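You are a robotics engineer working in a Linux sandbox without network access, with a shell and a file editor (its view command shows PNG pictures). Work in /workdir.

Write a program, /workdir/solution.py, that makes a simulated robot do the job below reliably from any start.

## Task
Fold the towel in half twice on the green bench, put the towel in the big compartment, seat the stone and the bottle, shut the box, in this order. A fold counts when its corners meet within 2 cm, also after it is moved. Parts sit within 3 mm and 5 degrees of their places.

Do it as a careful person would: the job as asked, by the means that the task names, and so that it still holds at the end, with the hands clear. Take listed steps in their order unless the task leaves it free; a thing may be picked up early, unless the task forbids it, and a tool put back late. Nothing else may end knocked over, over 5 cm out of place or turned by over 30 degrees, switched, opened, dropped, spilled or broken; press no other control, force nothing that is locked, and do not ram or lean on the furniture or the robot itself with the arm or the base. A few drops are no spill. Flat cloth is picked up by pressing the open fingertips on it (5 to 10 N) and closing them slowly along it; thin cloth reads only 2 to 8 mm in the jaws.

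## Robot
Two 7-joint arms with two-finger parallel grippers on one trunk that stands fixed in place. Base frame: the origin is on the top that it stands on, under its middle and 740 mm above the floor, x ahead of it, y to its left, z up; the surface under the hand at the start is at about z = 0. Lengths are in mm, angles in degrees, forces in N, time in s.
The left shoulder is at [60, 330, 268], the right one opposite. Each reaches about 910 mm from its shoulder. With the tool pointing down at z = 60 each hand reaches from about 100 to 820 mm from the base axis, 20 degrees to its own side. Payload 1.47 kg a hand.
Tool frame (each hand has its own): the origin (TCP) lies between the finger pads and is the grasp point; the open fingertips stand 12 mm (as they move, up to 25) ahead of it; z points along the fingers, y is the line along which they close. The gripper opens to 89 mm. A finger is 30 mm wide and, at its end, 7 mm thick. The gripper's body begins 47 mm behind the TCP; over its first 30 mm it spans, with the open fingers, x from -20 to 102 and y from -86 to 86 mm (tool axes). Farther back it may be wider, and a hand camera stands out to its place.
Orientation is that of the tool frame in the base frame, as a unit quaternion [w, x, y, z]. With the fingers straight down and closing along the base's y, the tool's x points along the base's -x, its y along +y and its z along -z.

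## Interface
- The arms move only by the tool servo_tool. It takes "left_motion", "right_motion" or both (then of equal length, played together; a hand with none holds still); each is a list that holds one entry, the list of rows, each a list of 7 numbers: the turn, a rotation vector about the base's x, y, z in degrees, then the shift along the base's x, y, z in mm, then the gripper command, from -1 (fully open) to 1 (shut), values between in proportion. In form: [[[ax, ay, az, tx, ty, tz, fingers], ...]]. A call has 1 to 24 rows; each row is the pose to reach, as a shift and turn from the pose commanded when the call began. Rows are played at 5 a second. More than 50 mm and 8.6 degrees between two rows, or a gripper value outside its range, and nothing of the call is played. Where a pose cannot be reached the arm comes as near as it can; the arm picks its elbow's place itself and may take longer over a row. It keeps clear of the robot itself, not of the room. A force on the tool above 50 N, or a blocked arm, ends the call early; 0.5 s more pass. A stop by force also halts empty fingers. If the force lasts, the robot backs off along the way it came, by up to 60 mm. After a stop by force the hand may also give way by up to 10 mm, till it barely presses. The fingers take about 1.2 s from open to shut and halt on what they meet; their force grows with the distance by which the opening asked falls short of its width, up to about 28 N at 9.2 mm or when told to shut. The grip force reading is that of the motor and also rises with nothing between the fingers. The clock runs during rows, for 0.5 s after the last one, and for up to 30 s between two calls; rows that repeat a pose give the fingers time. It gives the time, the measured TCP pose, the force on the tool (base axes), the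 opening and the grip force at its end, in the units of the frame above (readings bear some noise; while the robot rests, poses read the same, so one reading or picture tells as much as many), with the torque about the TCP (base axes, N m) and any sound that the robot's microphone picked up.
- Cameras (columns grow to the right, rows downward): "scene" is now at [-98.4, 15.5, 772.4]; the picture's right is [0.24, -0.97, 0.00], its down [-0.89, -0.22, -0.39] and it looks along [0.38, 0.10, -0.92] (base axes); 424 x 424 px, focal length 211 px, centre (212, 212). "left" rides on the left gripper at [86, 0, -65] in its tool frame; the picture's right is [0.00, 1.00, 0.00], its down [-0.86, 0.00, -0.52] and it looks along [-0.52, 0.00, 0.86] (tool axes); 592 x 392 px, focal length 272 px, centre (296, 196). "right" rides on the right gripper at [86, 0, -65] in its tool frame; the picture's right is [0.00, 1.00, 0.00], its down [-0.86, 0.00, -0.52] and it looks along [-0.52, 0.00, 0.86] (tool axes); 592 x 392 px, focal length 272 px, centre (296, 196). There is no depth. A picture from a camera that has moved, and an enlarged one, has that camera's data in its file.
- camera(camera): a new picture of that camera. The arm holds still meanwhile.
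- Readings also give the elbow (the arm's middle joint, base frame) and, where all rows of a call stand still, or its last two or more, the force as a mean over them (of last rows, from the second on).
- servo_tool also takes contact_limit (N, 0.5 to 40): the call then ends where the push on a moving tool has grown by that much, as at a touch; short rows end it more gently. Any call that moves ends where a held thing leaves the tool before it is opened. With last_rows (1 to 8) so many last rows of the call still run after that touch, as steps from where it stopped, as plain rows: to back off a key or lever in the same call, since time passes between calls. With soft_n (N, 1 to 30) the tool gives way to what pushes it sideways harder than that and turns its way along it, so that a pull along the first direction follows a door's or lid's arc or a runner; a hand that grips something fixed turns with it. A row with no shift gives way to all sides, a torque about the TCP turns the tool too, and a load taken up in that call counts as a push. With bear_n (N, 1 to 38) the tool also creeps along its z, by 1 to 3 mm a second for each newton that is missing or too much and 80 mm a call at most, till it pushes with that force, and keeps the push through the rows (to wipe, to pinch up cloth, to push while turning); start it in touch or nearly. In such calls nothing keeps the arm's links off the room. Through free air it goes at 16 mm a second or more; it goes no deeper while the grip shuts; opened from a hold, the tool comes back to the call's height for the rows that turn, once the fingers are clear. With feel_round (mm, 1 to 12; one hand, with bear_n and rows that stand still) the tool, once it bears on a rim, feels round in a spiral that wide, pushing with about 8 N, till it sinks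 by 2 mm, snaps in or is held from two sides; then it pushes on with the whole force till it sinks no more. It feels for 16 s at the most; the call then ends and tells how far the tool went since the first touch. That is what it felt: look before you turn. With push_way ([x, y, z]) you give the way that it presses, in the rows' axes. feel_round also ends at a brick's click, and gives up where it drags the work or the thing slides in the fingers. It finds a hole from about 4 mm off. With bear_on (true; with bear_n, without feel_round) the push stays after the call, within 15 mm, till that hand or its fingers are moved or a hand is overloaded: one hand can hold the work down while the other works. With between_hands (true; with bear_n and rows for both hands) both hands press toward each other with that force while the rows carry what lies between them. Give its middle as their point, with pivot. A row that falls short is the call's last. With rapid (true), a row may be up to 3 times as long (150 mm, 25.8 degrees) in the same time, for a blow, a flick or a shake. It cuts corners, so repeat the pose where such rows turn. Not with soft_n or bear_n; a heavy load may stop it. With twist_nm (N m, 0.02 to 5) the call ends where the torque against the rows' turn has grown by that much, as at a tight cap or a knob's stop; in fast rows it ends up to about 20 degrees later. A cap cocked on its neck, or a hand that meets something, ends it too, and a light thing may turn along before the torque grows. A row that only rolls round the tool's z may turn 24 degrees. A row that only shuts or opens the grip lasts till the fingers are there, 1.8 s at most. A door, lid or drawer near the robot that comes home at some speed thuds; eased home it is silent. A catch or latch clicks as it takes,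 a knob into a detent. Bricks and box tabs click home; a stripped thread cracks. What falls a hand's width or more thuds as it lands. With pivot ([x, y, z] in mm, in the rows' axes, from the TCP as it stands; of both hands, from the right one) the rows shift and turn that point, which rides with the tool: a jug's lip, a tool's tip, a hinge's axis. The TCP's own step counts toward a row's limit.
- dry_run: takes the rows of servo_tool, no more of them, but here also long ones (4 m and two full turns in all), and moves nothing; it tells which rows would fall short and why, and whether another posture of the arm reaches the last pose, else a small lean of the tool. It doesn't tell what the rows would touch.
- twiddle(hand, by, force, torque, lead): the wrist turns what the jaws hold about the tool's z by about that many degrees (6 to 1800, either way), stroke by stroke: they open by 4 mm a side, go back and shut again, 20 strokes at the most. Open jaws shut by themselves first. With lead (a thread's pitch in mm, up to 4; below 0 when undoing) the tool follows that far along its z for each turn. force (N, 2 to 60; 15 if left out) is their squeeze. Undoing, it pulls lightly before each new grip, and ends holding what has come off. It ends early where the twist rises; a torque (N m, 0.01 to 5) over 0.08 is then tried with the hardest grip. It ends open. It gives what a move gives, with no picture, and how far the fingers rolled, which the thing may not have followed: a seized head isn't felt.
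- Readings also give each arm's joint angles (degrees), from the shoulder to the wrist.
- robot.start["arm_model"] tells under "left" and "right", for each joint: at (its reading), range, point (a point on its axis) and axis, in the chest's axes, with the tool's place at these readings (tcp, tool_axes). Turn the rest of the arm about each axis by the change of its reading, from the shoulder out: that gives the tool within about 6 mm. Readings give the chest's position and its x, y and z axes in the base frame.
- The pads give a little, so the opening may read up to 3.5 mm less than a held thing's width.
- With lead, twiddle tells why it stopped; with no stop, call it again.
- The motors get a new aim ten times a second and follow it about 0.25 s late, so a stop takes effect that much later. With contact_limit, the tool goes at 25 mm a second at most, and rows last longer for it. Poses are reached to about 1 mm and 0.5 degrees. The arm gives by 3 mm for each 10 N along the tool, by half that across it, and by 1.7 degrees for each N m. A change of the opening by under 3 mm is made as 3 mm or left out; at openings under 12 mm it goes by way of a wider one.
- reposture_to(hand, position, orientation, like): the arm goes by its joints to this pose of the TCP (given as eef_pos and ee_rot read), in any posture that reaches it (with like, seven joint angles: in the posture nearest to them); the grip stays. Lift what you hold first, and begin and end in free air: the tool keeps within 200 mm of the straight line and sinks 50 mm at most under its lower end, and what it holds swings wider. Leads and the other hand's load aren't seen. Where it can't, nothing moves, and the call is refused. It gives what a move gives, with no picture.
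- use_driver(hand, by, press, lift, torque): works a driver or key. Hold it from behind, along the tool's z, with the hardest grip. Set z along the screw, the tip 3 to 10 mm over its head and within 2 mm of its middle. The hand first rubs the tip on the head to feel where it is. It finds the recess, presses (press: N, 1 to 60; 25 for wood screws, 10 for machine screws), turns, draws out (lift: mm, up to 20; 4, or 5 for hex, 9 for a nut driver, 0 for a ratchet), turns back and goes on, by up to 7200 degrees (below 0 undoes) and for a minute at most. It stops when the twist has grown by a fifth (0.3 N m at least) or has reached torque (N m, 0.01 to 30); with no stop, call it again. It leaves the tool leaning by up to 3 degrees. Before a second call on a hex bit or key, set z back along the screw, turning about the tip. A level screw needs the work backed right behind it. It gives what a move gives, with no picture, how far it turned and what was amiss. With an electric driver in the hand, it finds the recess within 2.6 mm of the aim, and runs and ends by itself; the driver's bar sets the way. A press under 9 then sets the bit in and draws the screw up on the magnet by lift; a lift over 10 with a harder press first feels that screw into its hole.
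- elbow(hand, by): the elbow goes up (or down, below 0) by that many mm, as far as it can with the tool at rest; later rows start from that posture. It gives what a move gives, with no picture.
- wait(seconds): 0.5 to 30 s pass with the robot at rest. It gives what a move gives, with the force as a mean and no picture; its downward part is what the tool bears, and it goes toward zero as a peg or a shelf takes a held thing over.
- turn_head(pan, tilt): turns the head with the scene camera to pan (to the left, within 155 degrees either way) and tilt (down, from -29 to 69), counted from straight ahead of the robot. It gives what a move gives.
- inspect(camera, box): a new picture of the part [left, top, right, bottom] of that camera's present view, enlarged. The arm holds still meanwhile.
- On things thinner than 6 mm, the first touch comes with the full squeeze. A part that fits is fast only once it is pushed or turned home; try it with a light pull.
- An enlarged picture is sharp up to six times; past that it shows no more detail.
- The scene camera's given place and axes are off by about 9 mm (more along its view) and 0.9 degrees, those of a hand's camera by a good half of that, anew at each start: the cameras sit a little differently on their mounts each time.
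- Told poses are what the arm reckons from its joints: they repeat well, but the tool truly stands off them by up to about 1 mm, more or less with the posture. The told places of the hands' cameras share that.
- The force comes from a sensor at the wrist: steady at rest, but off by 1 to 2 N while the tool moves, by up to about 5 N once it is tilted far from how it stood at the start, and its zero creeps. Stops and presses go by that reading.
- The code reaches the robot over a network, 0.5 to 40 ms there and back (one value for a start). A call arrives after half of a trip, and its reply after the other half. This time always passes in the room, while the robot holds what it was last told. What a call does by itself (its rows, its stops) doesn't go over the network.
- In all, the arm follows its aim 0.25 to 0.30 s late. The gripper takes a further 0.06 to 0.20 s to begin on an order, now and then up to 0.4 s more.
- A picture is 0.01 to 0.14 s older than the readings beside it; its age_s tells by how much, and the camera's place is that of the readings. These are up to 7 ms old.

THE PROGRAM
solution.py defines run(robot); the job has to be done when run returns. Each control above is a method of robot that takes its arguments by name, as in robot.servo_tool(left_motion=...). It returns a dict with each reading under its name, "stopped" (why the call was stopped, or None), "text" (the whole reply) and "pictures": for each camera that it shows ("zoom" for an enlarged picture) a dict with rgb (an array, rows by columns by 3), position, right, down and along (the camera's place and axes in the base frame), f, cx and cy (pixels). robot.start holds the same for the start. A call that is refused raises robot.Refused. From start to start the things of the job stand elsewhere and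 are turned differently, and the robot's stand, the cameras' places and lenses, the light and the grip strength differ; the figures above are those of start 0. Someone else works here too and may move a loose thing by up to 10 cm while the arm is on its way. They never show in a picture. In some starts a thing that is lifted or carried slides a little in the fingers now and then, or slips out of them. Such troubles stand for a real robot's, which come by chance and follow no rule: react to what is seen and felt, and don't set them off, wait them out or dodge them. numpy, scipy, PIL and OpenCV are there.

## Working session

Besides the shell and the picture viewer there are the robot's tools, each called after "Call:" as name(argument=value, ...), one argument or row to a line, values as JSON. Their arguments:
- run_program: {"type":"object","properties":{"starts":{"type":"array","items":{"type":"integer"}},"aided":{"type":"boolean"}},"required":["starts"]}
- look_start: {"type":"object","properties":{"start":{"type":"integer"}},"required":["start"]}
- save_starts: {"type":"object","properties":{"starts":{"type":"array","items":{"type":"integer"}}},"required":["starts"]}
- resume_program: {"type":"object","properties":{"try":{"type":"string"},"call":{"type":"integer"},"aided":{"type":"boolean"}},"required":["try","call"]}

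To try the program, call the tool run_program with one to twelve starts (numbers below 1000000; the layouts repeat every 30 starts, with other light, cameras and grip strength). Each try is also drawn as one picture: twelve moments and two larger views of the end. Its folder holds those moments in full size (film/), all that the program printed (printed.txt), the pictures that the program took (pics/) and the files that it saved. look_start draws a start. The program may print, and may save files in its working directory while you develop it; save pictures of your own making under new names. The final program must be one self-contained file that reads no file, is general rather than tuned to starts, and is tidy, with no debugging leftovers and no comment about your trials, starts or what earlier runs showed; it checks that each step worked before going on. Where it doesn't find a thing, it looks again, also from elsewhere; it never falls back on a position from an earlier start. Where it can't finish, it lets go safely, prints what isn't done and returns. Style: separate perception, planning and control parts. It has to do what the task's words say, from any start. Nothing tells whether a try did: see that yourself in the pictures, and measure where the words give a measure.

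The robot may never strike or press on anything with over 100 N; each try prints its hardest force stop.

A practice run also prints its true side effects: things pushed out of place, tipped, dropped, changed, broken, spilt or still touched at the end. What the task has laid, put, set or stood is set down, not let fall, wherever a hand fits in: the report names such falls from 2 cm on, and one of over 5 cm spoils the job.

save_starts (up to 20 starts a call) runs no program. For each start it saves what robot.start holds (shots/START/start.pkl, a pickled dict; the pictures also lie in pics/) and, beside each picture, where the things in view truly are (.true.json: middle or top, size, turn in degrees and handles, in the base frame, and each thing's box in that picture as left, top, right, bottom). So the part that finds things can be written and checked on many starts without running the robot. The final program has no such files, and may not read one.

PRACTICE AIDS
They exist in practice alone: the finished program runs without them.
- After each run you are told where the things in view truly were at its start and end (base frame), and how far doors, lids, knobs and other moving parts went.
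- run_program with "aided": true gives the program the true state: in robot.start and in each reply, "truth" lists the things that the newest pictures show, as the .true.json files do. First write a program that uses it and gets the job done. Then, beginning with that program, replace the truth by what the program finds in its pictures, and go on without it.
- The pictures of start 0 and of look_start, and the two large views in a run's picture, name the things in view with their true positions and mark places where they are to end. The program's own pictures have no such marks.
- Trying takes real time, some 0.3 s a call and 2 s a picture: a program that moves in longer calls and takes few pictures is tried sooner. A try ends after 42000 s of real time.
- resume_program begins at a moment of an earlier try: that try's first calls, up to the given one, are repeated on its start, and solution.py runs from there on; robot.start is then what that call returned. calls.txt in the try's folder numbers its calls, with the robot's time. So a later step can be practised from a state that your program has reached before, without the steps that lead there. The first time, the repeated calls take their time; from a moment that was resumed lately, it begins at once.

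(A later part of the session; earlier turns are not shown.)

```bash
cd /workdir; cat > solution.py <<'E'
def run(robot):
    r = robot.start; print(r['left_joint angles'], r['left_eef_pos'], r['left_elbow'])
    for k in range(2):
        r = robot.elbow(hand='left', by=200); print(r['left_joint angles'], r['left_eef_pos'], r['left_elbow'], r['stopped'], r['time'], r['text'][:200])
E
grep -v "PEEK\|clamp\|entered" runs/193_start14/log.txt | cut -c1-200 | sed -n 1,60p
```

```text
[50 66s] TOWEL seen  top 58 [[186,-159,1],[185,-228,18],[191,-217,14],[250,-73,1]] 60 169
[100 165s] TROUBLE the stone is not seen clearly from above
[150 258s] TROUBLE the stone is not seen clearly from above
[199 350s] TROUBLE the stone is not seen clearly from above
[249 446s] TROUBLE the stone is not seen clearly from above
[299 537s] TROUBLE the stone is not seen clearly from above
[349 633s] TROUBLE the stone is not seen clearly from above
[349 633s] COURSE spread (Jaw(hand='left', side=-1, lean=0.0),) 127.32 [[233.0, -213.0, 82.0]] [ 220. -154.   15.]
[379 682s] TOWEL seen spread top 42 [[228,-14,1],[155,-20,1],[-24,39,1],[241,-45,27]] 73 279
[426 777s] COURSE pinch (Jaw(hand='left', side=-1, lean=0.0),) 21.63 [[230.0, -107.0, 18.0]] [396. -44. 195.]
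[432 790s] TOWEL pinch [0.8 1.4] 83 -4 top 42 [[206,-51,1],[133,-58,1],[-46,-2,1],[219,-82,27]] 73 279
[476 867s] ran -11:21(0.86 62 19) -3:22 6:19 12:19 18:19 24:20 31:20 38:21
[478 868s] HALVE (Jaw(hand='right', side=-1, lean=50.0), Jaw(hand='left', side=1, lean=10.0)) [396. -44. 195.] 28.09
[483 876s] SPAN 262.0 [-0.   0.4  0.8  1.5]
[493 887s] resting [(array([-12.5, 157. ]), 90, np.float64(1.0)), (array([ -24.6, -146. ]), 89, np.float64(0.91))]
[493 887s] TOWEL resting top 134 [[-19,-144,1],[-14,157,1],[159,149,134],[160,-149,122]] 218 372
[496 889s] resting [(array([ -0.2, 151.6]), 88, np.float64(1.0)), (array([   1.9, -151.6]), 88, np.float64(0.95))]
[496 889s] TOWEL resting top 113 [[5,-150,1],[-1,151,1],[102,150,113],[99,-150,101]] 152 335
[500 893s] TOWEL down top 25 [[-2,-148,1],[-3,152,1],[13,149,25],[18,-149,18]] 29 302
[505 898s] TOWEL halved top 14 [[-28,-146,1],[2,153,1],[9,156,3],[-19,-144,3]] 10 305
[520 916s] folded? [ 5.2 12.7] 1.0
[520 916s] TOWEL seen halve top 14 [[-28,-146,1],[2,153,1],[9,156,3],[-19,-144,3]] 10 305
[520 916s] COURSE shift (Jaw(hand='left', side=-1, lean=0.0),) 97.06 [[351.0, -59.0, 52.0]] [ 255.1 -130.9   -8.3]
[532 936s] STOP servo_tool stopped in row 3 (left hand): the held thing left the tool
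[548 957s] folded? [15.8 -9.6] 0.93
[548 957s] TOWEL seen halve top 35 [[-24,-150,1],[-33,99,1],[-29,104,3],[-11,-143,3]] 15 255
[548 957s] COURSE shift (Jaw(hand='left', side=-1, lean=0.0),) 91.46 [[265.0, -131.0, -0.0]] [ 241.4 -179.2   -8.3]
[577 1003s] folded? [16.4 -9.1] 0.92
[577 1003s] TOWEL seen halve top 36 [[-23,-152,1],[-33,96,1],[-28,101,3],[-11,-145,3]] 14 253
[577 1003s] COURSE shift (Jaw(hand='left', side=-1, lean=0.0),) 91.08 [[245.0, -178.0, -8.0]] [ 220.6 -178.1   -8.3]
[600 1029s] folded? [16.2 -9.6] 0.92
[600 1029s] TOWEL seen halve top 37 [[-27,-151,1],[-34,95,1],[-29,99,3],[-14,-145,3]] 14 250
[600 1029s] COURSE shift (Jaw(hand='left', side=-1, lean=0.0),) 91.18 [[223.0, -179.0, -9.0]] [ 247.1 -179.4   -8.3]
[610 1042s] STOP servo_tool stopped in row 3 (left hand): the held thing left the tool
[628 1068s] folded? [10.3  2.4] 0.96
[628 1068s] TOWEL seen halve top 24 [[-23,-152,1],[-16,128,1],[-8,132,3],[-10,-145,3]] 14 284
[628 1068s] COURSE shift (Jaw(hand='left', side=-1, lean=0.0),) 91.71 [[238.0, -177.0, -11.0]] [ 238.3 -153.3   -8.3]
[638 1081s] STOP servo_tool stopped in row 4 (left hand): the held thing left the tool
[652 1095s] folded? [8.5 6.4] 0.97
[652 1095s] TOWEL seen halve top 19 [[-23,-150,1],[-9,140,1],[0,141,3],[-12,-144,3]] 13 292
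[652 1095s] COURSE shift (Jaw(hand='left', side=-1, lean=0.0),) 90.32 [[236.0, -154.0, -10.0]] [ 236.5 -177.5   -8.3]
[675 1122s] folded? [6.4 9. ] 0.99
[675 1122s] TOWEL seen halve top 16 [[-23,-152,1],[3,149,1],[13,150,3],[-11,-146,3]] 14 305
[675 1122s] COURSE shift (Jaw(hand='left', side=-1, lean=0.0),) 90.54 [[237.0, -173.0, -10.0]] [ 260.6 -173.    -8.3]
[685 1135s] STOP servo_tool stopped in row 3 (left hand): the held thing left the tool
[703 1162s] folded? [ 7.  10.2] 0.99
[703 1162s] TOWEL seen halve top 16 [[-20,-152,1],[8,153,1],[18,153,3],[-7,-144,3]] 15 307
[703 1162s] COURSE shift (Jaw(hand='left', side=-1, lean=0.0),) 91.65 [[257.0, -172.0, -8.0]] [ 256.9 -148.2   -8.3]
[730 1201s] folded? [6.9 9. ] 0.99
[730 1201s] TOWEL seen halve top 16 [[-22,-149,1],[3,148,1],[13,149,3],[-9,-142,3]] 15 300
[730 1201s] COURSE shift (Jaw(hand='left', side=-1, lean=0.0),) 90.49 [[257.0, -150.0, -8.0]] [ 257.  -173.6   -8.3]
[757 1241s] folded? [7.3 9.9] 0.99
[757 1241s] TOWEL seen halve top 16 [[-20,-153,1],[11,151,1],[20,151,3],[-7,-146,3]] 14 306
[757 1241s] COURSE shift (Jaw(hand='left', side=-1, lean=0.0),) 90.54 [[258.0, -169.0, -9.0]] [ 234.2 -169.1   -8.3]
[780 1267s] folded? [9.2 5.7] 0.97
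[780 1267s] TOWEL seen halve top 19 [[-23,-152,1],[-3,137,1],[6,138,3],[-10,-146,3]] 14 291
[780 1267s] COURSE shift (Jaw(hand='left', side=-1, lean=0.0),) 90.79 [[236.0, -172.0, -7.0]] [ 260.4 -172.    -8.3]
[807 1306s] folded? [7.5 9.6] 0.99
[807 1306s] TOWEL seen halve top 16 [[-18,-152,1],[10,151,1],[19,151,3],[-6,-145,3]] 14 306
[807 1306s] COURSE shift (Jaw(hand='left', side=-1, lean=0.0),) 90.51 [[256.0, -170.0, -9.0]] [ 232.5 -170.4   -8.3]
```

Call:
resume_program(
  try="193_start13",
  call=360,
)

```text
start 13: the program ran to its end; ended at 547 s after 2 calls; force stops 0; side effects: none; picture: runs/195_start13/film.png
truly, at the start (base frame, mm): towel middle [204.0, -130.0, 17.0], its own corners [[186.0, -134.0, 1.0], [167.0, -165.0, 19.0], [150.0, -185.0, 16.0], [255.0, -27.0, 1.0]], 26% lying open; green bench top [280.0, -114.0, 0.0], turned -89.0 degrees; big compartment top [269.0, -403.0, 6.0], turned -25.0 degrees; cleaning kit box middle [282.0, -375.0, 31.0], turned -25.0 degrees; oilstone middle [319.0, 101.0, 13.0], turned -16.0 degrees; dropper bottle middle [62.0, 117.0, 23.0], turned 156.0 degrees; kit box lid middle [274.0, 273.0, 20.0], turned -79.0 degrees
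truly, at the end (base frame, mm): towel middle [360.0, 281.0, 4.0], its own corners [[435.0, 217.0, 7.0], [435.0, 207.0, 1.0], [435.0, 211.0, 3.0], [434.0, 209.0, 4.0]], 26% lying open; green bench top [280.0, -114.0, 0.0], turned -89.0 degrees; big compartment top [269.0, -403.0, 6.0], turned -25.0 degrees; cleaning kit box middle [282.0, -375.0, 31.0], turned -25.0 degrees; oilstone middle [514.0, -613.0, 13.0], turned 164.0 degrees; dropper bottle middle [62.0, 117.0, 23.0], turned 156.0 degrees; kit box lid middle [463.0, -165.0, 20.0], turned 42.0 degrees
[-92.5, 41.1, 107.2, 140.8, -34.6, 53.7, 40.9] [436.4, 221.1, 159.3] [102.0, 513.2, 499.2]
[-131.5, 14.2, 142.8, 142.5, 4.9, 46.0, 10.5] [436.2, 221.0, 158.9] [63.0, 373.9, 561.9] None 546.1 time: 546.1
left_eef_pos: [436.2, 221.0, 158.9]
left_ee_rot: [0.108, 0.994, 0.016, 0.001]
left_wrist_force: [0.3, 0.1, 0.4]
left_moment: [-0.01, 0.04, -0.02]
left_grip_width: 56.1
left_gripper_force: 
[-131.3, 14.3, 142.7, 142.5, 4.8, 46.0, 10.6] [436.3, 221.0, 159.3] [63.0, 375.1, 562.0] None 546.9 time: 546.9
left_eef_pos: [436.3, 221.0, 159.3]
left_ee_rot: [0.108, 0.994, 0.016, 0.002]
left_wrist_force: [0.4, 0.2, 0.4]
left_moment: [-0.02, 0.06, -0.02]
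left_grip_width: 56.1
left_gripper_force:
```

```bash
cd /workdir; cat dev/vs.py dev/off.py; cat dev/t15.py; ls runs/193_start14/v5[0-5]*; ls runs/193_start14/s*.pkl | head -8
```

```text
from views import *
ims=[]
for c in sys.argv[2:]:
    v=load(f'/workdir/runs/{sys.argv[1]}/v{int(c):03d}.pkl'); im=v.rgb.astype(np.uint8); h=int(os.environ.get('H',260)); im=cv2.resize(im,(im.shape[1]*h//im.shape[0],h),interpolation=cv2.INTER_AREA); cv2.putText(im,c,(4,14),0,.5,(255,255,0)); ims.append(im)
save(ims,int(os.environ.get('N',4)))
from views import *
def room_of(path):
    d=pickle.load(open('/workdir/runs/'+path,'rb')); things={n:Thing(n,Pose(**p)) for n,p in d['things'].items()}
    p,n=d['wall']; return Room(Rect(**d['bench']),[(p+20*n,n)],{k:t.prism for k,t in things.items()},[]),things
from t12 import *
import time, lib
lib.note=lambda *a:0
class Fake(Towel):
    def __init__(s,frame,stroke):
        r=Rect(placed(frame,*stroke.sheet.centre)[:2],frame[2],stroke.sheet.size); s.outline=np.concatenate(r.sides(1.))[:,:2]; s.prism=r
def edges_of(room):
    n=room.walls[0][1]; back,*ends,front=sorted(room.bench.sides(10.),key=lambda f:f[:,:2].mean(0)@n); return np.r_[front,max(ends,key=lambda f:f[0,:2]@-left_of(n))]
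def J(c): j=c.stance[0]; return f"{j.hand[0]}{j.side:+d}{'L'*(j.lean>0)}"
def play(s):
    room,th=true_room(s); im,P=draw(room,s); pl=StrokePlanner(room,th['box'],edges_of(room)); loose={k:th[k].prism for k in SEATS if k in th}; t=time.time(); out=[s]
    c=next(filter(None,(pl.halving(pl._meeting(Stroke('pinch',(o,),0.),Jaw(h,1)),loose) for o in (3.,-3.) for h in HANDS[::1-2*(s%2)]))); holds=HALVE.next_holds(c.station); n=0; out.append(f'h{time.time()-t:.0f}s')
    def park(c,tw):
        for k in list(loose):
            if c.sweeps(tw,loose[k].lattice(15)).min()<BERTH[k]/4:
                r=replace(room,prisms={**loose,'box':th['box'].prism,'towel':tw.prism}); ca=plan_parking(th[k],c,tw,r)
                if ca is None: out.append('NOPARK'+k); continue
                th[k]=Thing(k,ca.goal); loose[k]=th[k].prism; g=c.sweeps(tw,loose[k].lattice(15)).min(); out.append(k[0]+('' if g>BERTH[k]/4 else f'BAD{g:.0f}'))
                if k=='lid': cv2.polylines(im,[P(loose[k].corners())],1,(90,140,190))
    park(c,Fake(holds[0].bites[0],holds[0].stroke))
    for _ in range(9):
        tw=Fake(holds[0].bites[0],holds[0].stroke); col=(255,0,0) if holds[0].stroke.kind=='flip' else (0,0,255); cv2.polylines(im,[P(tw.prism.corners())],1,col); t=time.time()
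        c=next((c for c in pl.courses(holds,tw,loose,n) if all(plan_approach(x,room.without(*SEATS)) is not None for x in (c,c.sequel) if x)),None)
        if c is None: out.append('NONE'); break
        out.append(f"{J(c)}:{c.cost:.0f}/{time.time()-t:.0f}s"); park(c,tw); holds=[h.moved(c.carry[0][0,:3],c.station) for h in holds]; n+=1
        if c.sequel:
            q=c.sequel; out.append(f"{q.stroke.kind.upper()} {J(q)} {q.carry[0][0,4]:.0f}"); n=0; cv2.polylines(im,[P(Fake(holds[0].bites[0],holds[0].stroke).prism.corners())],1,col,2)
            if q.stroke.kind=='stow': break
            holds=q.stroke.next_holds(q.station)
    print(*out,flush=True); return im
if __name__=='__main__':
    from multiprocessing import Pool
    sheet(Pool(2).map(play,[int(a) for a in sys.argv[1:]] or range(20),1))
runs/193_start14/v500.pkl
runs/193_start14/v504.pkl
runs/193_start14/v505.pkl
runs/193_start14/v512.pkl
runs/193_start14/v514.pkl
runs/193_start14/v516.pkl
runs/193_start14/v518.pkl
runs/193_start14/v520.pkl
runs/193_start14/v526.pkl
runs/193_start14/v529.pkl
runs/193_start14/v538.pkl
runs/193_start14/v542.pkl
runs/193_start14/v544.pkl
runs/193_start14/v546.pkl
runs/193_start14/v548.pkl
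runs/193_start14/v554.pkl
runs/193_start14/v557.pkl
runs/193_start14/s050.pkl
runs/193_start14/s1013.pkl
runs/193_start14/s1036.pkl
runs/193_start14/s1063.pkl
runs/193_start14/s1086.pkl
runs/193_start14/s1113.pkl
runs/193_start14/s1138.pkl
runs/193_start14/s1167.pkl
```

```bash
cd /workdir/dev; N=3 python3 vs.py 193_start14 2 512 526 529 538 542; cat t12.py | head -30
```

```text
from t9 import *
def draw(room,s,k=.27):
    im=np.full((int(1100*k),int(1700*k),3),255,np.uint8); P=lambda p:np.stack([(850-np.asarray(p)[...,1])*k,(800-np.asarray(p)[...,0])*k],-1).astype(np.int32)
    cv2.fillPoly(im,[P(room.bench.corners())],(200,240,200))
    p,n=room.walls[0]; cv2.polylines(im,[P([p-20*n+left_of(n)*900,p-20*n-left_of(n)*900])],0,(0,0,0),2)
    for q in room.prisms.values(): cv2.fillPoly(im,[P(q.corners())],(90,140,190))
    for q in FEET: cv2.circle(im,tuple(P(q.centre).tolist()),int(q.rim*k),(90,90,90),-1)
    cv2.putText(im,str(s),(4,18),0,.6,(0,0,255)); return im,P
def sheet(ims,n=4):
    ims=ims+[0*ims[0]+255]*(-len(ims)%n); cv2.imwrite('/workdir/dev/m.png',np.vstack([np.hstack(ims[i:i+n]) for i in range(0,len(ims),n)]))
if __name__=='__main__':
  ims=[]
  for s in range(20):
    room,th=true_room(s); im,P=draw(room,s); room=room.without(*SEATS); b=room.bench
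    C=b.corners(); E=np.array([np.r_[a+(c-a)*t,heading(left_of(c-a))] for a,c in zip(C,np.roll(C,-1,0)) for t in np.arange(0,1,10/norm(c-a))])
    free=np.min([room.clearance(placed(E,a,b)[:,:2]) for a in (40,80,120,160) for b in (-78,-40,0,40,78)],axis=0)
    for i,hand in enumerate(HANDS):
        m=np.max([np.min([poise((Jaw(hand,side),),[placed(E,a)],h,[T],room,o)[1] for a,h,o in ((-20,40,60.),(12,0,60.),(-8,5,5.))],axis=0) for side in (1,-1) for T in (35.,45.)],axis=0)
        for e in E[(m>5)&(free>0)]: cv2.circle(im,tuple(P(placed(e,-15-20*i)).tolist()),2,((255,0,0),(0,0,255))[i],-1)
    ims.append(im)
  sheet(ims)
```

View /workdir/dev/m.png

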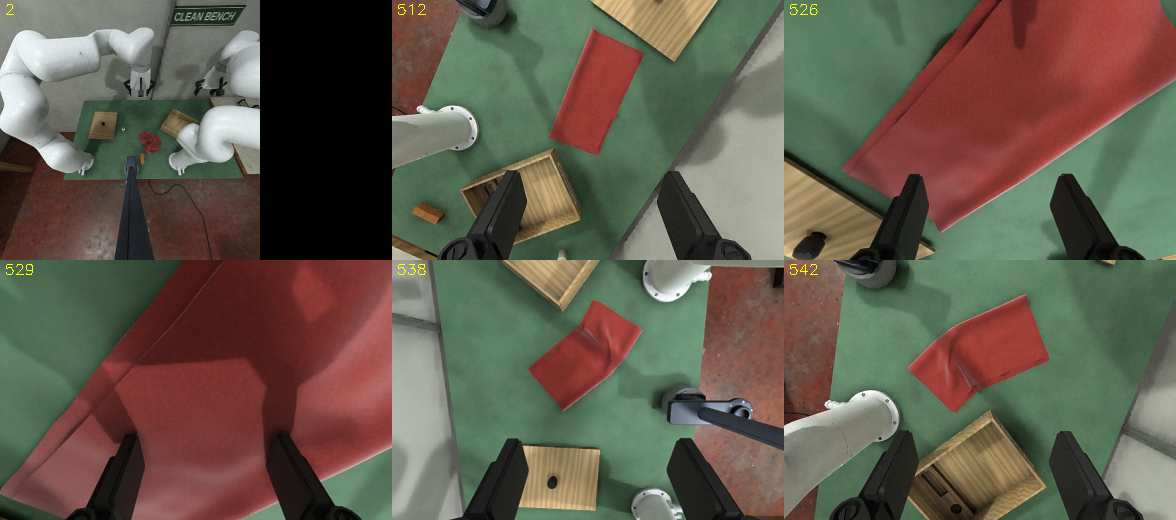

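```bash
cd /workdir/dev; cat > t19.py <<'E'
from t15 import *
from off import room_of
room,th=room_of('193_start14/s675.pkl')
import glob
for c in range(15,50):
    p=f'/workdir/runs/193_start14/v{c:03d}.pkl'
    if os.path.exists(p):
        v=load(p)
        if v.rgb.shape[:2]==(424,424): last=v; print(c,end=' ')
E=open_edges(last,room.bench,(room.walls[0][0],room.walls[0][1])); print(len(E),E[[0,-1]])
pl=StrokePlanner(room,th['box'],E); loose={k:th[k].prism for k in SEATS if k in th}
for side in (1,-1):
    b,pairs,c=pl._berths(FLIPS[side]); m=c.min(0)
    for i in np.flatnonzero(np.isfinite(m))[::3]: print(side,pl.edges[i].round(),m[i].round(),pl.pushing[:,i].round())
E
OMP_NUM_THREADS=1 python3 t19.py
```

```text
21 23 24 25 26 34 35 36 37 39 120 [[ -56.  452.    1.]
 [ -41. -743.    1.]]
1 [ -43. -592.    1.] 5.0 [ 9. 12. 17. 20. 20. 22. inf inf inf inf inf inf]
1 [ -42. -623.    1.] 1.0 [ 8.  9.  9.  9.  9.  9. 10. 20. inf inf inf inf]
1 [ -42. -653.    1.] 0.0 [ 7.  7.  7.  7.  7.  7.  7.  7. 15. 15. 15. 15.]
```

```bash
cd /workdir/dev; cat > t20.py <<'E'
from t15 import *
from off import room_of
import glob
ims=[]
for r in ['193_start%d'%s for s in (0,1,13,14)]:
    room,th=room_of(sorted(glob.glob(f'/workdir/runs/{r}/s???.pkl'))[0][14:])
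    calls=[l.split() for l in open(f'/workdir/runs/{r}/calls.txt')]
    print([c[0] for c in calls[:60] if c[-1]=='turn_head'], sorted(os.listdir(f'/workdir/runs/{r}/pics'))[:14])
E
python3 t20.py; cat views.py
```

```text
['1', '22', '24', '35', '43'] ['000_left.json', '000_left.png', '000_right.json', '000_right.png', '000_scene.json', '000_scene.png', '002_scene.json', '002_scene.png', '007_left.json', '007_left.png', '010_left.json', '010_left.png', '012_left.json', '012_left.png']
['1', '20', '22', '36', '41'] ['000_left.json', '000_left.png', '000_right.json', '000_right.png', '000_scene.json', '000_scene.png', '002_scene.json', '002_scene.png', '007_left.json', '007_left.png', '010_left.json', '010_left.png', '012_left.json', '012_left.png']
['1', '20', '22', '36', '41'] ['000_left.json', '000_left.png', '000_right.json', '000_right.png', '000_scene.json', '000_scene.png', '002_scene.json', '002_scene.png', '007_left.json', '007_left.png', '009_left.json', '009_left.png', '012_left.json', '012_left.png']
['1', '20', '22', '33', '38'] ['000_left.json', '000_left.png', '000_right.json', '000_right.png', '000_scene.json', '000_scene.png', '002_scene.json', '002_scene.png', '007_left.json', '007_left.png', '010_left.json', '010_left.png', '012_left.json', '012_left.png']
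from truth import *
import pickle,glob,sys,os
np.set_printoptions(precision=2,suppress=True,linewidth=200)
def load(f):
    d=pickle.load(open(f,'rb')); v=View(d['pic'],d['mount']); v.d=d
    v.truth={t['name']:t for t in d['truth'] or []}
    v.tool={h:Pose(np.array(p),np.array(a)) for h,(p,a,w) in d['tool'].items()}; v.width={h:w for h,(p,a,w) in d['tool'].items()}
    v.cam=d['cam']; v.file=f
    return v
def run_views(r):
    return [load(f) for f in sorted(glob.glob(f'/workdir/runs/{r}/v*.pkl'))]
def true_thing(v,n):
    t=v.truth.get(NAMES[n])
    return t and Thing(n,standing(t['centre'],t['yaw'],t['centre'][2]-t['size'][2]/2))
def save(ims,cols=3,out='/workdir/dev/m.png'):
    h=max(i.shape[0] for i in ims); w=max(i.shape[1] for i in ims)
    ims=[np.pad(i,((0,h-i.shape[0]),(0,w-i.shape[1]),(0,0))) for i in ims]
    while len(ims)%cols: ims.append(np.zeros_like(ims[0]))
    cv2.imwrite(out,np.vstack([np.hstack(ims[i:i+cols]) for i in range(0,len(ims),cols)])[...,::-1])
```

```bash
cd /workdir/dev; cat > t20.py <<'E'
from t15 import *
from off import room_of
import glob
ims=[]
def latest(s):
    for d in sorted(glob.glob(f'/workdir/runs/1[5-9]?_start{s}'))[::-1]:
        if os.path.exists(d+'/v002.pkl') and glob.glob(d+'/s0??.pkl'): return d[14:]
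for s in map(int,sys.argv[1:]):
    r=latest(s)
    if not r: continue
    room,th=room_of(sorted(glob.glob(f'/workdir/runs/{r}/s0??.pkl'))[0][14:])
    calls=[l.split() for l in open(f'/workdir/runs/{r}/calls.txt')]
    v=load(f"/workdir/runs/{r}/v{int([c[0] for c in calls[:60] if c[-1]=='turn_head'][2])+1:03d}.pkl"); im=v.rgb.astype(np.uint8).copy()
    back,*ends,front=sorted(room.bench.sides(10.),key=lambda f:f[:,:2].mean(0)@room.walls[0][1]); out=[s]
    for f in ends:
        b=at_height(np.stack([placed(f[8:-8],-o) for o in (90.,130.,170.)]),0.); px=v.project(b)
        out+=[int(f[0,1]),round(float((v.sample(v.colours[...,0],px)>.5).mean()),2)]
        for p in px.reshape(-1,2)[::4]: cv2.circle(im,tuple(p.astype(int).tolist()),1,(255,255,0))
    print(*out,'box',th['box'].centre.round()); ims.append(im[60:330])
save(ims[:6],3)
E
python3 t20.py 14 0 1 13 7 11 17 19 2 3 4 5 6 8 9 10 12 15 16 18
```

```text
14 -743 0.0 460 0.01 box [ 325. -407.]
0 -495 0.0 710 0.0 box [ 273. -138.]
1 -821 0.0 375 0.06 box [ 174. -587.]
13 -728 0.0 493 0.09 box [ 282. -375.]
7 -476 0.0 675 0.0 box [ 302. -247.]
2 -774 0.11 401 0.0 box [320. 162.]
3 414 0.0 -825 0.05 box [260.  82.]
4 476 0.0 -767 0.02 box [296. 155.]
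5 664 0.0 -588 0.25 box [296. 385.]
6 -831 0.1 424 0.0 box [202.  95.]
8 -805 0.01 442 0.0 box [184. 120.]
9 462 0.0 -796 0.01 box [264.  94.]
10 410 0.0 -739 0.08 box [251. 143.]
12 400 0.0 -739 0.18 box [320. 187.]
15 458 0.0 -796 0.09 box [220. 124.]
18 -773 0.08 481 0.0 box [217. 109.]
```

View /workdir/dev/m.png

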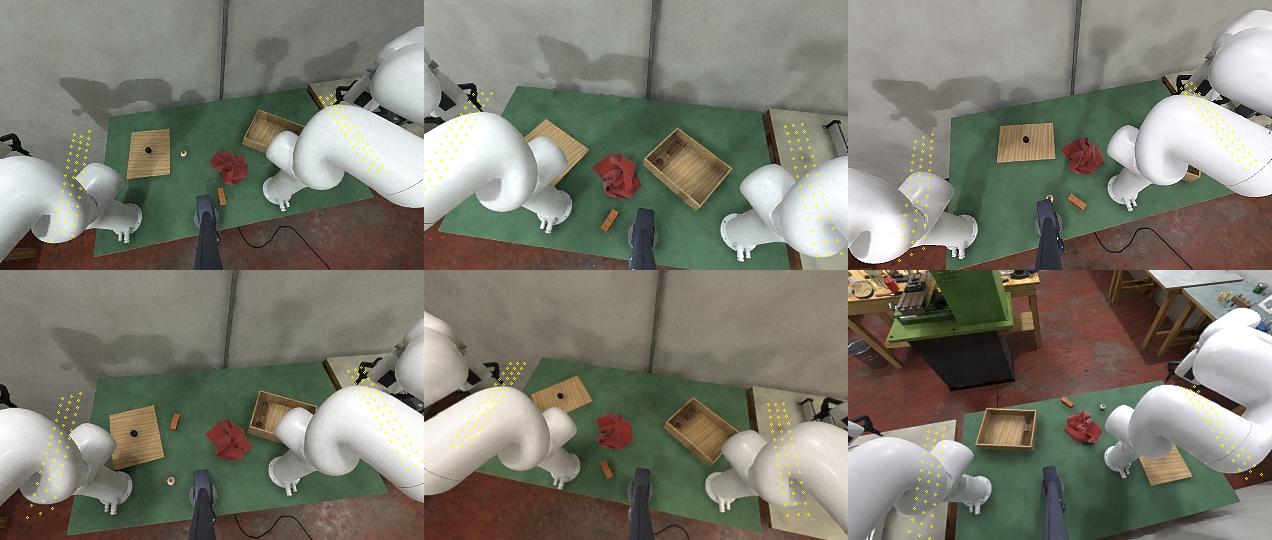

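```bash
cd /workdir/dev; cat > t20.py <<'E'
from t15 import *
from off import room_of
import glob
def latest(s):
    for d in sorted(glob.glob(f'/workdir/runs/1[0-9]?_start{s}'))[::-1]:
        if os.path.exists(d+'/v002.pkl') and glob.glob(d+'/s0??.pkl'): return d[14:]
if __name__=='__main__':
 for s in map(int,sys.argv[1:]):
    r=latest(s)
    if not r: continue
    room,th=room_of(sorted(glob.glob(f'/workdir/runs/{r}/s0??.pkl'))[0][14:])
    vs=[v for v in (load(f) for f in sorted(glob.glob(f'/workdir/runs/{r}/v0[0-2]?.pkl'))[:9]) if v.cam!='scene']
    back,*ends,front=sorted(room.bench.sides(10.),key=lambda f:f[:,:2].mean(0)@room.walls[0][1]); out=[s,len(vs)]
    for f in ends:
        b=at_height(np.stack([placed(f[8:-8],-o) for o in (90.,130.,170.)]),0.)
        out+=[int(f[0,1]),round(float(np.any([v.sample(v.colours[...,0],v.project(b))>.5 for v in vs],axis=0).mean()),2)]
    print(*out,'box',th['box'].centre.round())
E
python3 t20.py 14 0 1 13 7 11 17 19 2 3 4 5 6 8 9 10 12 15 16 18
```

```text
14 7 -743 0.0 460 0.75 box [ 325. -407.]
0 8 -495 0.0 710 0.73 box [ 273. -138.]
1 7 -821 0.0 375 0.8 box [ 174. -587.]
13 7 -728 0.0 493 0.75 box [ 282. -375.]
7 7 -476 0.0 675 0.65 box [ 302. -247.]
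11 7 -816 0.0 369 0.79 box [ 261. -557.]
19 7 -795 0.0 458 0.77 box [ 256. -575.]
2 7 -774 0.4 401 0.0 box [320. 162.]
3 7 414 0.0 -825 0.49 box [260.  82.]
4 7 476 0.0 -767 0.52 box [296. 155.]
5 7 664 0.0 -588 0.62 box [296. 385.]
6 7 -831 0.52 424 0.0 box [202.  95.]
8 7 -805 0.52 442 0.0 box [184. 120.]
9 7 462 0.0 -796 0.52 box [264.  94.]
10 8 410 0.0 -739 0.44 box [251. 143.]
12 8 400 0.0 -739 0.44 box [320. 187.]
15 7 458 0.0 -796 0.52 box [220. 124.]
18 7 -773 0.58 481 0.0 box [217. 109.]
```

```bash
cd /workdir/dev; cat > e1.py <<'E'
from ed import *
between('c_edges.py','def open_edges','def rough_places','''def open_edges(views, bench, wall):
    """Frames along the bench's front edge, and along an end of it beyond which views from above show the reddish floor."""
    def floor_share(frames):
        beyond = at_height(np.stack([placed(frames[8:-8], -out) for out in (90.0, 130.0, 170.0)]), 0.0)
        return np.any([view.sample(view.colours[..., 0], view.project(beyond)) > 0.5 for view in views], axis=0).mean()

    _, *ends, front = sorted(bench.sides(10.0), key=lambda frames: frames[:, :2].mean(0) @ wall[1])
    return np.concatenate([front] + [end for end in ends if floor_share(end) > 0.2])


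def share_of(view, material, points):
    pixels = view.project(points)
    return float(view.sample(view.material(material), pixels).sum() / max(view.holds(pixels).sum(), 1))


''')
between('h_control.py','    def _learn_mount','        overview = self.search(["box"','''    def _learn_mount(self, hand):
        """Shows a hand's camera its open fingers before one background after another. Returns the views."""
        self.arms.open(hand)
        views = []
        for wrist in (0.0, 100.0, -100.0, 50.0, -50.0):
            if min(len(self.eyes.mounts[hand]), len(views)) < 3:
                self.go(hand, np.r_[resting_posture(hand)[:6], wrist])
                views.append(self.eyes.look(hand))
        self.rest(hand)
        return views

    def survey(self):
        self.bench, self.wall = find_bench(self.overlook())
        self.rest(*HANDS)
        side_views = [view for hand in HANDS for view in self._learn_mount(hand)]
        self.bench, self.wall = find_bench(self.overlook())
''')
sub('h_control.py','open_edges(self.eyes.last["scene"],','open_edges(side_views,')
sub('f_route.py','tucked_posture(hand, joints[0], radius','tucked_posture(hand, joints[0] + joints[2], radius')
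E
python3 e1.py; cat ed.py; grep -n "share_of" ../src/*; cd ..; python3 dev/build.py; cd dev; cat > t21.py <<'E'
from off import *
for r,hand,js in (('193_start13/s285.pkl','left',([-92.5,41.1,107.2,140.8,-34.6,53.7,40.9],[-131.5, 14.2, 142.8, 142.5, 4.9, 46.0, 10.5])),('193_start3/s528.pkl','right',([-55.7,73.1,88.3,65.7,110.3,-94.5,-175.6],))):
    room,th=room_of(r)
    for j in js:
        j=np.array(j)*JOINT_SIGNS[hand]; print(j,arm_chain(hand,j)[2].point,upright_posture(hand,arm_chain(hand,j)[2]))
        print(np.round(find_route(hand,j,resting_posture(hand),lambda t:posture_gap(hand,t,room,resting_posture(other(hand)),56.),room) or 0))
E
python3 t21.py
```

```text
def sub(path, old, new):
    path='/workdir/src/'+path if '/' not in path else path
    s=open(path).read(); assert s.count(old)==1, (path, old[:60], s.count(old)); open(path,'w').write(s.replace(old,new))
def between(path, start, end, new):
    path='/workdir/src/'+path if '/' not in path else path
    s=open(path).read(); assert s.count(start)==1,(path,start,s.count(start)); i=s.index(start); j=s.index(end,i+1) if end else len(s)
    open(path,'w').write(s[:i]+new+s[j:])
../src/c_edges.py:137:def share_of(view, material, points):
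../src/c_edges.py:197:    if share_of(view, "bench", inside) > 0.1 or share_of(view, MATERIALS[thing.name], inside) < 0.25:
../src/c_edges.py:200:        return share_of(view, "towel", pose.outward(drum(3, 42, 45))) > 0.4
../src/c_edges.py:202:        return share_of(view, "stone", inside) > 0.55 > 2 * share_of(view, "stone", pose.outward(middle + 1.4 * (edges - middle)))
../src/c_edges.py:203:    has_knob = share_of(view, "grey", pose.outward(drum(5, 36, 39))) > 0.6
../src/i_parts.py:156:        shares = [share_of(view, "stone" if name == "stone" else "towel", seat.pose.outward(top * [part, part, 1])) for part in (0.3, 0.6)]
[  92.5   41.1 -107.2  140.8   34.6   53.7  -40.9] [436.7  220.61 159.54] [-10.75 -11.38  -0.   142.28 -16.63  47.32  -1.44]
0
[ 131.5   14.2 -142.8  142.5   -4.9   46.   -10.5] [436.81 221.12 159.14] [-10.67 -11.18  -0.   142.09 -16.52  47.56  -1.52]
[[ 55. -10.   0. 115.   0.  74.   0.]
 [ 55. -31.   0. 140.   0.  71.   0.]]
[ -55.7   73.1   88.3   65.7  110.3  -94.5 -175.6] [ 534.22 -539.77  157.73] [-25.34  14.56  -0.   110.24   4.62  57.02 -34.39]
0
```

```bash
cd /workdir/dev; cat > t22.py <<'E'
from off import *
np.set_printoptions(precision=0)
for r,jaw,st,first,tilts in (('193_start13/s285.pkl',Jaw('left',1),FLIPS[-1],[370,492.7,-88.8],(45,-25)),('193_start3/s528.pkl',Jaw('right',-1,24.),FLIPS[1],[470,-796,94.7],(35,-25))):
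    room,th=room_of(r); hand=jaw.hand; berth=placed(np.array(first),-26,-st.offsets[0])
    states=[st.state(berth,*k) for k in st.scoop_keys(*tilts)]; states.append(states[-1]*[1,1,1,0,0]+[0,0,0,125,0])
    J=follow(hand,postures_at((jaw,),states[0])[hand],jaw.pose(glide(states,15.)[:,0])); print(J[::8]); j=J[-1]; print(j)
    print(np.round(find_route(hand,j,resting_posture(hand),lambda t:posture_gap(hand,t,room,resting_posture(other(hand)),56.),room) or 0))
E
python3 t22.py; grep -c "no clear" ../runs/193_start3/log.txt; grep -v "no clear" ../runs/193_start3/log.txt | tail -n +75 | cut -c1-250 | head -12
```

```text
[[ 47.  25.   0. 125. -31.  70.  68.]
 [ 39.  -2.  -4. 142. -26.  59.  52.]
 [ 30. -24. -24. 156. -16.  48.  17.]
 [ 40. -16. -64. 151.   9.  45. -30.]
 [ 72.  17. -96. 148.  45.  53. -60.]]
[ 100.   46. -119.  149.   44.   65.  -52.]
0
[[-63.  64.  -0.  54.  35.  86. -70.]
 [-56.  34.  -2.  94.  36.  63. -78.]
 [-45.   6.   1. 131.  35.  29. -78.]
 [-54.   6.  35. 154.  49. -15. -82.]
 [-61.   9.  42. 156.  41. -17. -73.]]
[-95. -17.  60. 144.  54.  37. -80.]
[[-55. -31.  -0. 140.   0.  71.   0.]]
56
[507 794s] TOWEL down top 25 [[14,-143,17],[0,-147,1],[0,150,1],[13,150,25]] 27 298
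[512 799s] TOWEL halved top 13 [[-11,-140,8],[-17,-146,1],[2,151,1],[8,160,9]] 14 308
[528 818s] folded? [ 6.  12.6] 0.99
[528 818s] TOWEL seen halve top 13 [[-11,-140,8],[-17,-146,1],[2,151,1],[8,160,9]] 14 308
[546 847s] COURSE shift (Jaw(hand='right', side=-1, lean=0.0),) 23.71 [[414.0, -296.0, 55.0]] [ 444.5 -662.3   49.5]
[549 850s] SCOOP flip 1 Jaw(hand='right', side=-1, lean=24.0) [[ 470.1 -796.    94.7    8.    35. ]] [[ 449.9 -550.8   94.7   12.   -25. ]] [  0.9 -11.3   0.2] 4.62
[560 869s] STOP servo_tool stopped in row 3 (right hand): the held thing left the tool
[566 876s] TOWEL pushed top 13 [[303,5,8],[311,1,1],[18,-1,-8],[8,3,-13]] 12 303
[572 888s] TOWEL bitten 12.5 top 27 [[296,6,8],[304,1,1],[7,2,12],[-2,12,18]] 15 307
[576 893s] TOWEL carried [-1.   4.3  0. ] top 102 [[8,-6,8],[0,0,1],[74,0,77],[61,-6,100]] 27 116
[578 896s] TOWEL landed top 54 [[7,-5,7],[0,0,1],[23,-1,15],[20,-7,40]] 19 44
[586 909s] TOWEL loosed top 26 [[7,-5,3],[0,0,1],[19,1,6],[-12,-6,1]] 13 32
```

```bash
cd /workdir/dev; cat > e1.py <<'E'
from ed import *
sub('h_control.py','''    def wait(self, seconds):''','''    def raise_elbow(self, hand):
        with contextlib.suppress(self.robot.Refused):
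            self.reply = self.robot.elbow(hand=hand, by=200.0)

    def wait(self, seconds):''')
between('h_control.py','    def load(self, hand):','    def _rows','')
sub('h_control.py','''        if np.abs(joints - self.arms.joints(hand)).max() > 1.0:
''','''        if abs(self.arms.joints(hand)[2]) > 45:
            self.arms.raise_elbow(hand)
        if np.abs(joints - self.arms.joints(hand)).max() > 1.0:
''')
sub('h_control.py','''                self._give_way(hand)
                order = [other(hand), hand]
''','''                (self._give_way if tries_left % 3 else self._unwind)(hand)
                order = [other(hand), hand]

    def _unwind(self, hand):
        """Leaves it to the arm to find its way out of a twisted posture."""
        swing = heading(self.arms.aim[hand].point - SHOULDER[hand])
        for radius, wrist in itertools.product((400.0, 300.0), (self.arms.joints(hand)[6] / 2, 0.0)):
            joints = tucked_posture(hand, swing, radius, 300.0, wrist)
            if posture_margin(hand, joints, self.room) > 0:
                with contextlib.suppress(Trouble):
                    return self.arms.reposture(hand, joints)
''')
E
python3 e1.py; cat > x1.py <<'E'
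def run(robot):
    place,d=restore(robot,'193_start3/s528.pkl'); a=place.arms
    print(a.joints('right'),a.pose('right').point)
    try: place.rest('right')
    except Trouble as t: print(t)
    print(a.joints('right'),a.pose('right').point,_S.get('troubles'))
E
cd ..; sh dev/b.sh dev/x1.py; python3 dev/chk.py
```

```text
undefined hfelt in _tips_meet
undefined hedge in make
```

Call:
resume_program(
  try="193_start3",
  call=606,
)

```text
start 3: the program ran to its end; ended at 953 s after 9 calls; force stops 0; side effects: none; picture: runs/196_start3/film.png
truly, at the start (base frame, mm): towel middle [317.0, -187.0, 16.0], its own corners [[339.0, -185.0, 1.0], [356.0, -121.0, 7.0], [337.0, -122.0, 7.0], [261.0, -284.0, 1.0]], 29% lying open; green bench top [196.0, -212.0, 0.0], turned 95.0 degrees; big compartment top [252.0, 51.0, 6.0], turned -15.0 degrees; cleaning kit box middle [260.0, 81.0, 31.0], turned -15.0 degrees; oilstone middle [355.0, -324.0, 13.0], turned -89.0 degrees; dropper bottle middle [453.0, -502.0, 23.0], turned -139.0 degrees; kit box lid middle [170.0, -620.0, 20.0], turned -135.0 degrees
truly, at the end (base frame, mm): towel middle [437.0, -590.0, 6.0], its own corners [[502.0, -521.0, 3.0], [506.0, -514.0, 1.0], [508.0, -530.0, 6.0], [499.0, -501.0, 1.0]], 27% lying open; green bench top [196.0, -212.0, 0.0], turned 95.0 degrees; big compartment top [252.0, 51.0, 6.0], turned -15.0 degrees; cleaning kit box middle [260.0, 81.0, 31.0], turned -15.0 degrees; oilstone middle [43.0, -742.0, 13.0], turned -134.0 degrees; dropper bottle middle [-26.0, -713.0, 23.0], turned -93.0 degrees; kit box lid middle [170.0, -620.0, 20.0], turned -135.0 degrees
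[ -63.1   68.2   84.9   77.3  124.2  -88.5 -173.3] [ 501.2 -507.6  158.8]
[-54.5 -31.   -0.3 140.2  -0.3  70.6   0.4] [ 243.8 -591.9  259.9] ['no clear way for the right arm', 'no clear way for the right arm', 'out of reach', 'no clear way for the right arm']
```

```bash
cd /workdir; for s in 0 1 2 3 5 6 9 13 14 18; do grep -H "SCOOP\|TOWEL pushed\|TOWEL bitten\|TOWEL loosed" runs/193_start$s/log.txt | sed 's/runs.193_start//; s/.log.txt//; s/TOWEL //; s/Jaw(hand=//; s/  */ /g' | cut -c1-150; done
```

```text
0:[352 583s] SCOOP flip -1 'left', side=1, lean=0.0) [[-78.5 637.7 -0. 8. 45. ]] [[167.5 637.5 -0. 12. -25. ]] [-1.1 0. 0.2] 1.53
0:[369 607s] pushed top 25 [[13,-4,-20],[238,11,1],[245,12,3],[11,-5,-21]] 7 236
0:[375 618s] bitten 2.9 top 24 [[5,-21,0],[239,11,1],[246,12,3],[4,-19,8]] 8 244
0:[389 638s] loosed top 34 [[19,10,9],[24,-6,1],[18,-7,4],[-13,13,9]] 18 42
2:[266 415s] SCOOP flip 1 'right', side=-1, lean=0.0) [[ 349.4 -796.2 89.2 8. 35. ]] [[ 352.9 -550.3 89.2 12. -25. ]] [-0.1 -7.7 -0.1] 4.24
2:[282 439s] pushed top 13 [[305,6,4],[306,0,1],[14,2,-22],[14,2,-18]] 7 293
2:[288 450s] bitten 3.2 top 25 [[297,6,4],[298,-1,1],[6,22,-11],[9,29,-3]] 11 293
2:[302 469s] loosed top 31 [[3,-6,3],[2,0,1],[47,-3,8],[-1,-7,31]] 28 53
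3:[225 344s] SCOOP flip -1 'right', side=-1, lean=24.0) [[ 564.1 -362.2 -175.3 8. 35. ]] [[ 319. -382.5 -175.3 12. 0. ]] [6.1 0.5 0.2] 2.64
3:[241 363s] pushed top 15 [[304,-5,1],[9,2,-12],[7,4,-11],[303,4,1]] 9 297
3:[247 374s] bitten 3.5 top 36 [[302,-6,1],[9,-11,32],[8,1,36],[300,4,1]] 12 296
3:[261 391s] loosed top 23 [[3,9,1],[-7,-3,5],[-15,-4,2],[3,-1,2]] 10 22
3:[549 850s] SCOOP flip 1 'right', side=-1, lean=24.0) [[ 470.1 -796. 94.7 8. 35. ]] [[ 449.9 -550.8 94.7 12. -25. ]] [ 0.9 -11.3 0.2] 4.62
3:[566 876s] pushed top 13 [[303,5,8],[311,1,1],[18,-1,-8],[8,3,-13]] 12 303
3:[572 888s] bitten 12.5 top 27 [[296,6,8],[304,1,1],[7,2,12],[-2,12,18]] 15 307
3:[586 909s] loosed top 26 [[7,-5,3],[0,0,1],[19,1,6],[-12,-6,1]] 13 32
5:[395 681s] SCOOP flip 1 'right', side=-1, lean=0.0) [[ 473. -534.8 96.5 8. 45. ]] [[ 445.3 -290.3 96.5 12. -25. ]] [ 0.7 -6.7 0.2] 2.41
5:[411 700s] pushed top 16 [[304,4,3],[307,-1,1],[11,-2,-14],[9,3,-12]] 6 298
5:[417 711s] bitten 2.9 top 23 [[304,4,3],[307,-1,1],[6,0,10],[9,4,20]] 11 301
5:[431 729s] loosed top 25 [[3,-6,3],[0,0,1],[8,4,6],[3,-2,4]] 4 11
5:[502 814s] SCOOP stow 1 'right', side=1, lean=24.0) [[ 454.8 -535.7 96.5 8. 45. ]] [[258.8 335.2 358.4 16. -15. ]] [ 0.6 -5.7 0.2] 1.44
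5:[518 836s] pushed top 25 [[8,18,0],[3,16,-6],[0,27,2],[3,20,1]] 7 13
5:[524 847s] bitten 4.8 top 32 [[11,18,24],[8,17,25],[5,27,32],[9,21,28]] 5 13
5:[538 874s] loosed top 53 [[-12,8,9],[-17,5,7],[-13,28,14],[-11,18,11]] 10 23
9:[369 585s] SCOOP flip 1 'right', side=-1, lean=0.0) [[ 421.4 -748.9 96. 8. 35. ]] [[ 395.8 -504.2 96. 12. -25. ]] [ 0.3 -3.1 0.1] 4.24
9:[386 609s] pushed top 15 [[307,5,5],[14,2,-20],[12,8,-16],[306,14,7]] 9 295
9:[392 620s] bitten 3.5 top 27 [[297,7,5],[1,18,6],[4,18,10],[295,15,8]] 9 296
9:[406 638s] loosed top 39 [[1,-2,3],[7,-16,35],[-16,-17,16],[4,-10,4]] 24 35
9:[685 1087s] SCOOP flip 1 'right', side=-1, lean=0.0) [[ 421.4 -749.6 95.9 8. 35. ]] [[ 396.1 -504.9 95.9 12. -25. ]] [ 0.4 -3.8 0. ] 4.9
9:[701 1112s] pushed top 16 [[303,3,4],[9,6,-18],[10,4,-16],[305,18,16]] 19 298
9:[707 1123s] bitten 5.1 top 16 [[300,4,4],[9,12,8],[7,6,9],[300,19,16]] 19 293
9:[721 1142s] loosed top 30 [[2,-2,1],[0,-14,10],[-14,-5,1],[-2,-15,5]] 14 19
13:[308 466s] SCOOP flip -1 'left', side=1, lean=0.0) [[370. 492.7 -88.8 8. 45. ]] [[375.1 246.8 -88.8 12. -25. ]] [ 0. -1.9 0.1] 4.04
13:[328 497s] pushed top 9 [[16,-2,-8],[313,0,1],[309,0,3],[11,-2,-8]] 5 302
13:[334 508s] bitten 2.7 top 25 [[11,-2,11],[313,-1,1],[309,0,3],[10,-2,22]] 11 304
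13:[348 527s] loosed top 18 [[10,1,7],[0,0,1],[4,-1,3],[2,1,4]] 4 12
18:[520 844s] SCOOP flip 1 'right', side=-1, lean=0.0) [[ 440.7 -731.1 95.5 8. 35. ]] [[ 417.3 -486.2 95.5 12. -25. ]] [ 0.5 -4.7 -0.1] 3.1
18:[536 868s] pushed top 10 [[13,0,-13],[9,2,-9],[304,3,8],[307,3,6]] 7 299
18:[542 879s] bitten 12.3 top 24 [[10,11,-13],[-3,12,14],[299,2,8],[302,2,6]] 30 305
18:[556 898s] loosed top 23 [[5,1,11],[-8,-5,3],[5,-1,5],[2,-1,4]] 6 16
18:[604 959s] SCOOP stow -1 'right', side=-1, lean=0.0) [[ 564.1 -372.9 -174.7 8. 35. ]] [[201.2 143.8 -82.9 16. 0. ]] [-3.6 -0.4 -0.2] 6.01
18:[619 978s] pushed top 21 [[1,-47,6],[-1,-59,-6],[4,-49,-4],[2,-51,-6]] 9 18
18:[625 989s] bitten 4.4 top 37 [[9,-45,37],[8,-59,37],[10,-48,31],[10,-49,30]] 7 14
18:[638 1012s] loosed top 53 [[-14,-45,16],[-17,-62,10],[-15,-51,11],[-16,-51,10]] 8 18
18:[828 1335s] SCOOP flip 1 'right', side=-1, lean=0.0) [[ 450.6 -729.6 95.5 8. 35. ]] [[ 427.2 -484.7 95.5 12. -25. ]] [ 0.4 -4.2 -0.1] 2.45
18:[845 1361s] pushed top 10 [[16,-1,-13],[6,1,-5],[305,-1,7],[305,0,5]] 13 299
18:[851 1372s] bitten 12.0 top 28 [[0,7,17],[-1,7,24],[297,-3,5],[298,-3,5]] 7 299
18:[865 1391s] loosed top 34 [[7,-1,14],[-7,-3,2],[3,0,2],[0,-1,1]] 8 19
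```

```bash
cd /workdir; grep -A12 "^.556 " runs/193_start18/log.txt | cut -c1-200; echo;  grep -A11 "^.431 " runs/193_start5/log.txt | cut -c1-200; ls runs/193_start18/v5[7-9]* runs/193_start18/v6[01]* | xargs -n1 basename | tr '\n' ' '
```

```text
[556 898s] TOWEL loosed top 23 [[5,1,11],[-8,-5,3],[5,-1,5],[2,-1,4]] 6 16
[559 904s] FEEL 0.0 1.06
[560 905s] TOWEL tips top 23 [[13,0,11],[0,-5,3],[12,-1,5],[9,-1,4]] 6 16
[563 910s] FEEL 1.06 4.14
[565 912s] TOWEL felt top 23 [[12,1,9],[0,-5,3],[12,-1,5],[8,-1,4]] 5 14
[579 926s] folded? [10.2  8.6] 0.98
[579 926s] TOWEL seen flip top 23 [[-4,-1,9],[8,5,3],[-5,1,5],[-1,1,4]] 5 14
[579 926s] COURSE shift (Jaw(hand='right', side=-1, lean=0.0),) 14.58 [[404.0, -526.0, 191.0]] [ 427.9 -382.   140.6]
[602 953s] folded? [13.3  6.6] 0.98
[602 953s] TOWEL seen flip top 21 [[-5,-1,9],[7,6,3],[-6,1,5],[-2,1,4]] 5 15
[602 953s] COURSE shift (Jaw(hand='right', side=-1, lean=0.0),) 9.46 [[440.0, -368.0, 139.0]] [ 503.4 -351.7  140.6]
[604 959s] SCOOP stow -1 Jaw(hand='right', side=-1, lean=0.0) [[ 564.1 -372.9 -174.7    8.    35. ]] [[201.2 143.8 -82.9  16.    0. ]] [-3.6 -0.4 -0.2] 6.01
[619 978s] TOWEL pushed top 21 [[1,-47,6],[-1,-59,-6],[4,-49,-4],[2,-51,-6]] 9 18

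[431 729s] TOWEL loosed top 25 [[3,-6,3],[0,0,1],[8,4,6],[3,-2,4]] 4 11
[434 735s] FEEL 0.0 0.88
[435 736s] TOWEL tips top 25 [[1,-10,3],[-1,-5,1],[6,0,6],[2,-6,4]] 4 11
[438 741s] FEEL 0.88 4.5
[440 743s] TOWEL felt top 25 [[1,-9,3],[-1,-5,1],[6,1,6],[2,-6,4]] 4 11
[454 757s] folded? [6.6 9.2] 0.99
[454 757s] TOWEL seen flip top 25 [[-3,5,3],[0,0,1],[-8,-5,6],[-3,2,4]] 4 11
[454 757s] COURSE shift (Jaw(hand='right', side=-1, lean=0.0),) 11.27 [[435.0, -332.0, 182.0]] [ 410.6 -355.7  141.2]
[477 783s] folded? [7.1 8.4] 0.99
[477 783s] TOWEL seen flip top 25 [[-3,5,3],[1,1,1],[-8,-4,6],[-4,1,4]] 5 12
[477 783s] COURSE shift (Jaw(hand='right', side=-1, lean=0.0),) 14.35 [[409.0, -355.0, 213.0]] [ 409.4 -379.1  141.2]
[500 808s] folded? [ 7.4 10.2] 0.99
v571.pkl v573.pkl v575.pkl v577.pkl v579.pkl v583.pkl v586.pkl v594.pkl v596.pkl v598.pkl v600.pkl v602.pkl v604.pkl v608.pkl v611.pkl v619.pkl 
```

```bash
cd /workdir/dev; N=4 H=220 python3 vs.py 193_start18 602 608 611 619; cat > t23.py <<'E'
from off import *
import lib; lib.note=print
room,th=room_of('193_start18/s602.pkl'); d=pickle.load(open('/workdir/runs/193_start18/s602.pkl','rb')); print(d['views'],d['stroke'])
vs=[load(f'/workdir/runs/193_start18/v{c}.pkl') for c in d['views']]; t=Towel(vs,room.bench); print(t.prism)
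print(folded_holds(t,Stroke(**d['stroke'][0]),d['stroke'][1])); print(vs[0].truth['towel']['own_corners'],load('/workdir/runs/193_start18/v619.pkl').truth['towel']['own_corners'])
E
python3 t23.py
```

```text
[598, 600, 602, 596] ({'kind': 'flip', 'offsets': (60.0,), 'width': 150.0, 'length': 300.0}, array([ 319.  , -597.39,   44.78]))
Rect(centre=array([ 426.25, -381.88]), yaw=44.38290023803711, size=(164.2047119140625, 157.9757080078125), height=50.0, rim=0.0)
folded? [13.32  6.58] 0.9827371113131923
[Hold(stroke=Stroke(kind='stow', offsets=(48.0,), width=150.0, length=150.0), bites=[array([ 532.58, -436.9 ,   93.89])], cost=0.0), Hold(stroke=Stroke(kind='stow', offsets=(-48.0,), width=150.0, length=150.0), bites=[array([ 532.58, -436.9 ,  183.89])], cost=0.0)]
[[529.0, -390.0, 9.0], [533.0, -377.0, 3.0], [527.0, -389.0, 5.0], [530.0, -387.0, 4.0]] [[589.0, -372.0, 6.0], [590.0, -359.0, -6.0], [586.0, -370.0, -4.0], [588.0, -368.0, -6.0]]
```

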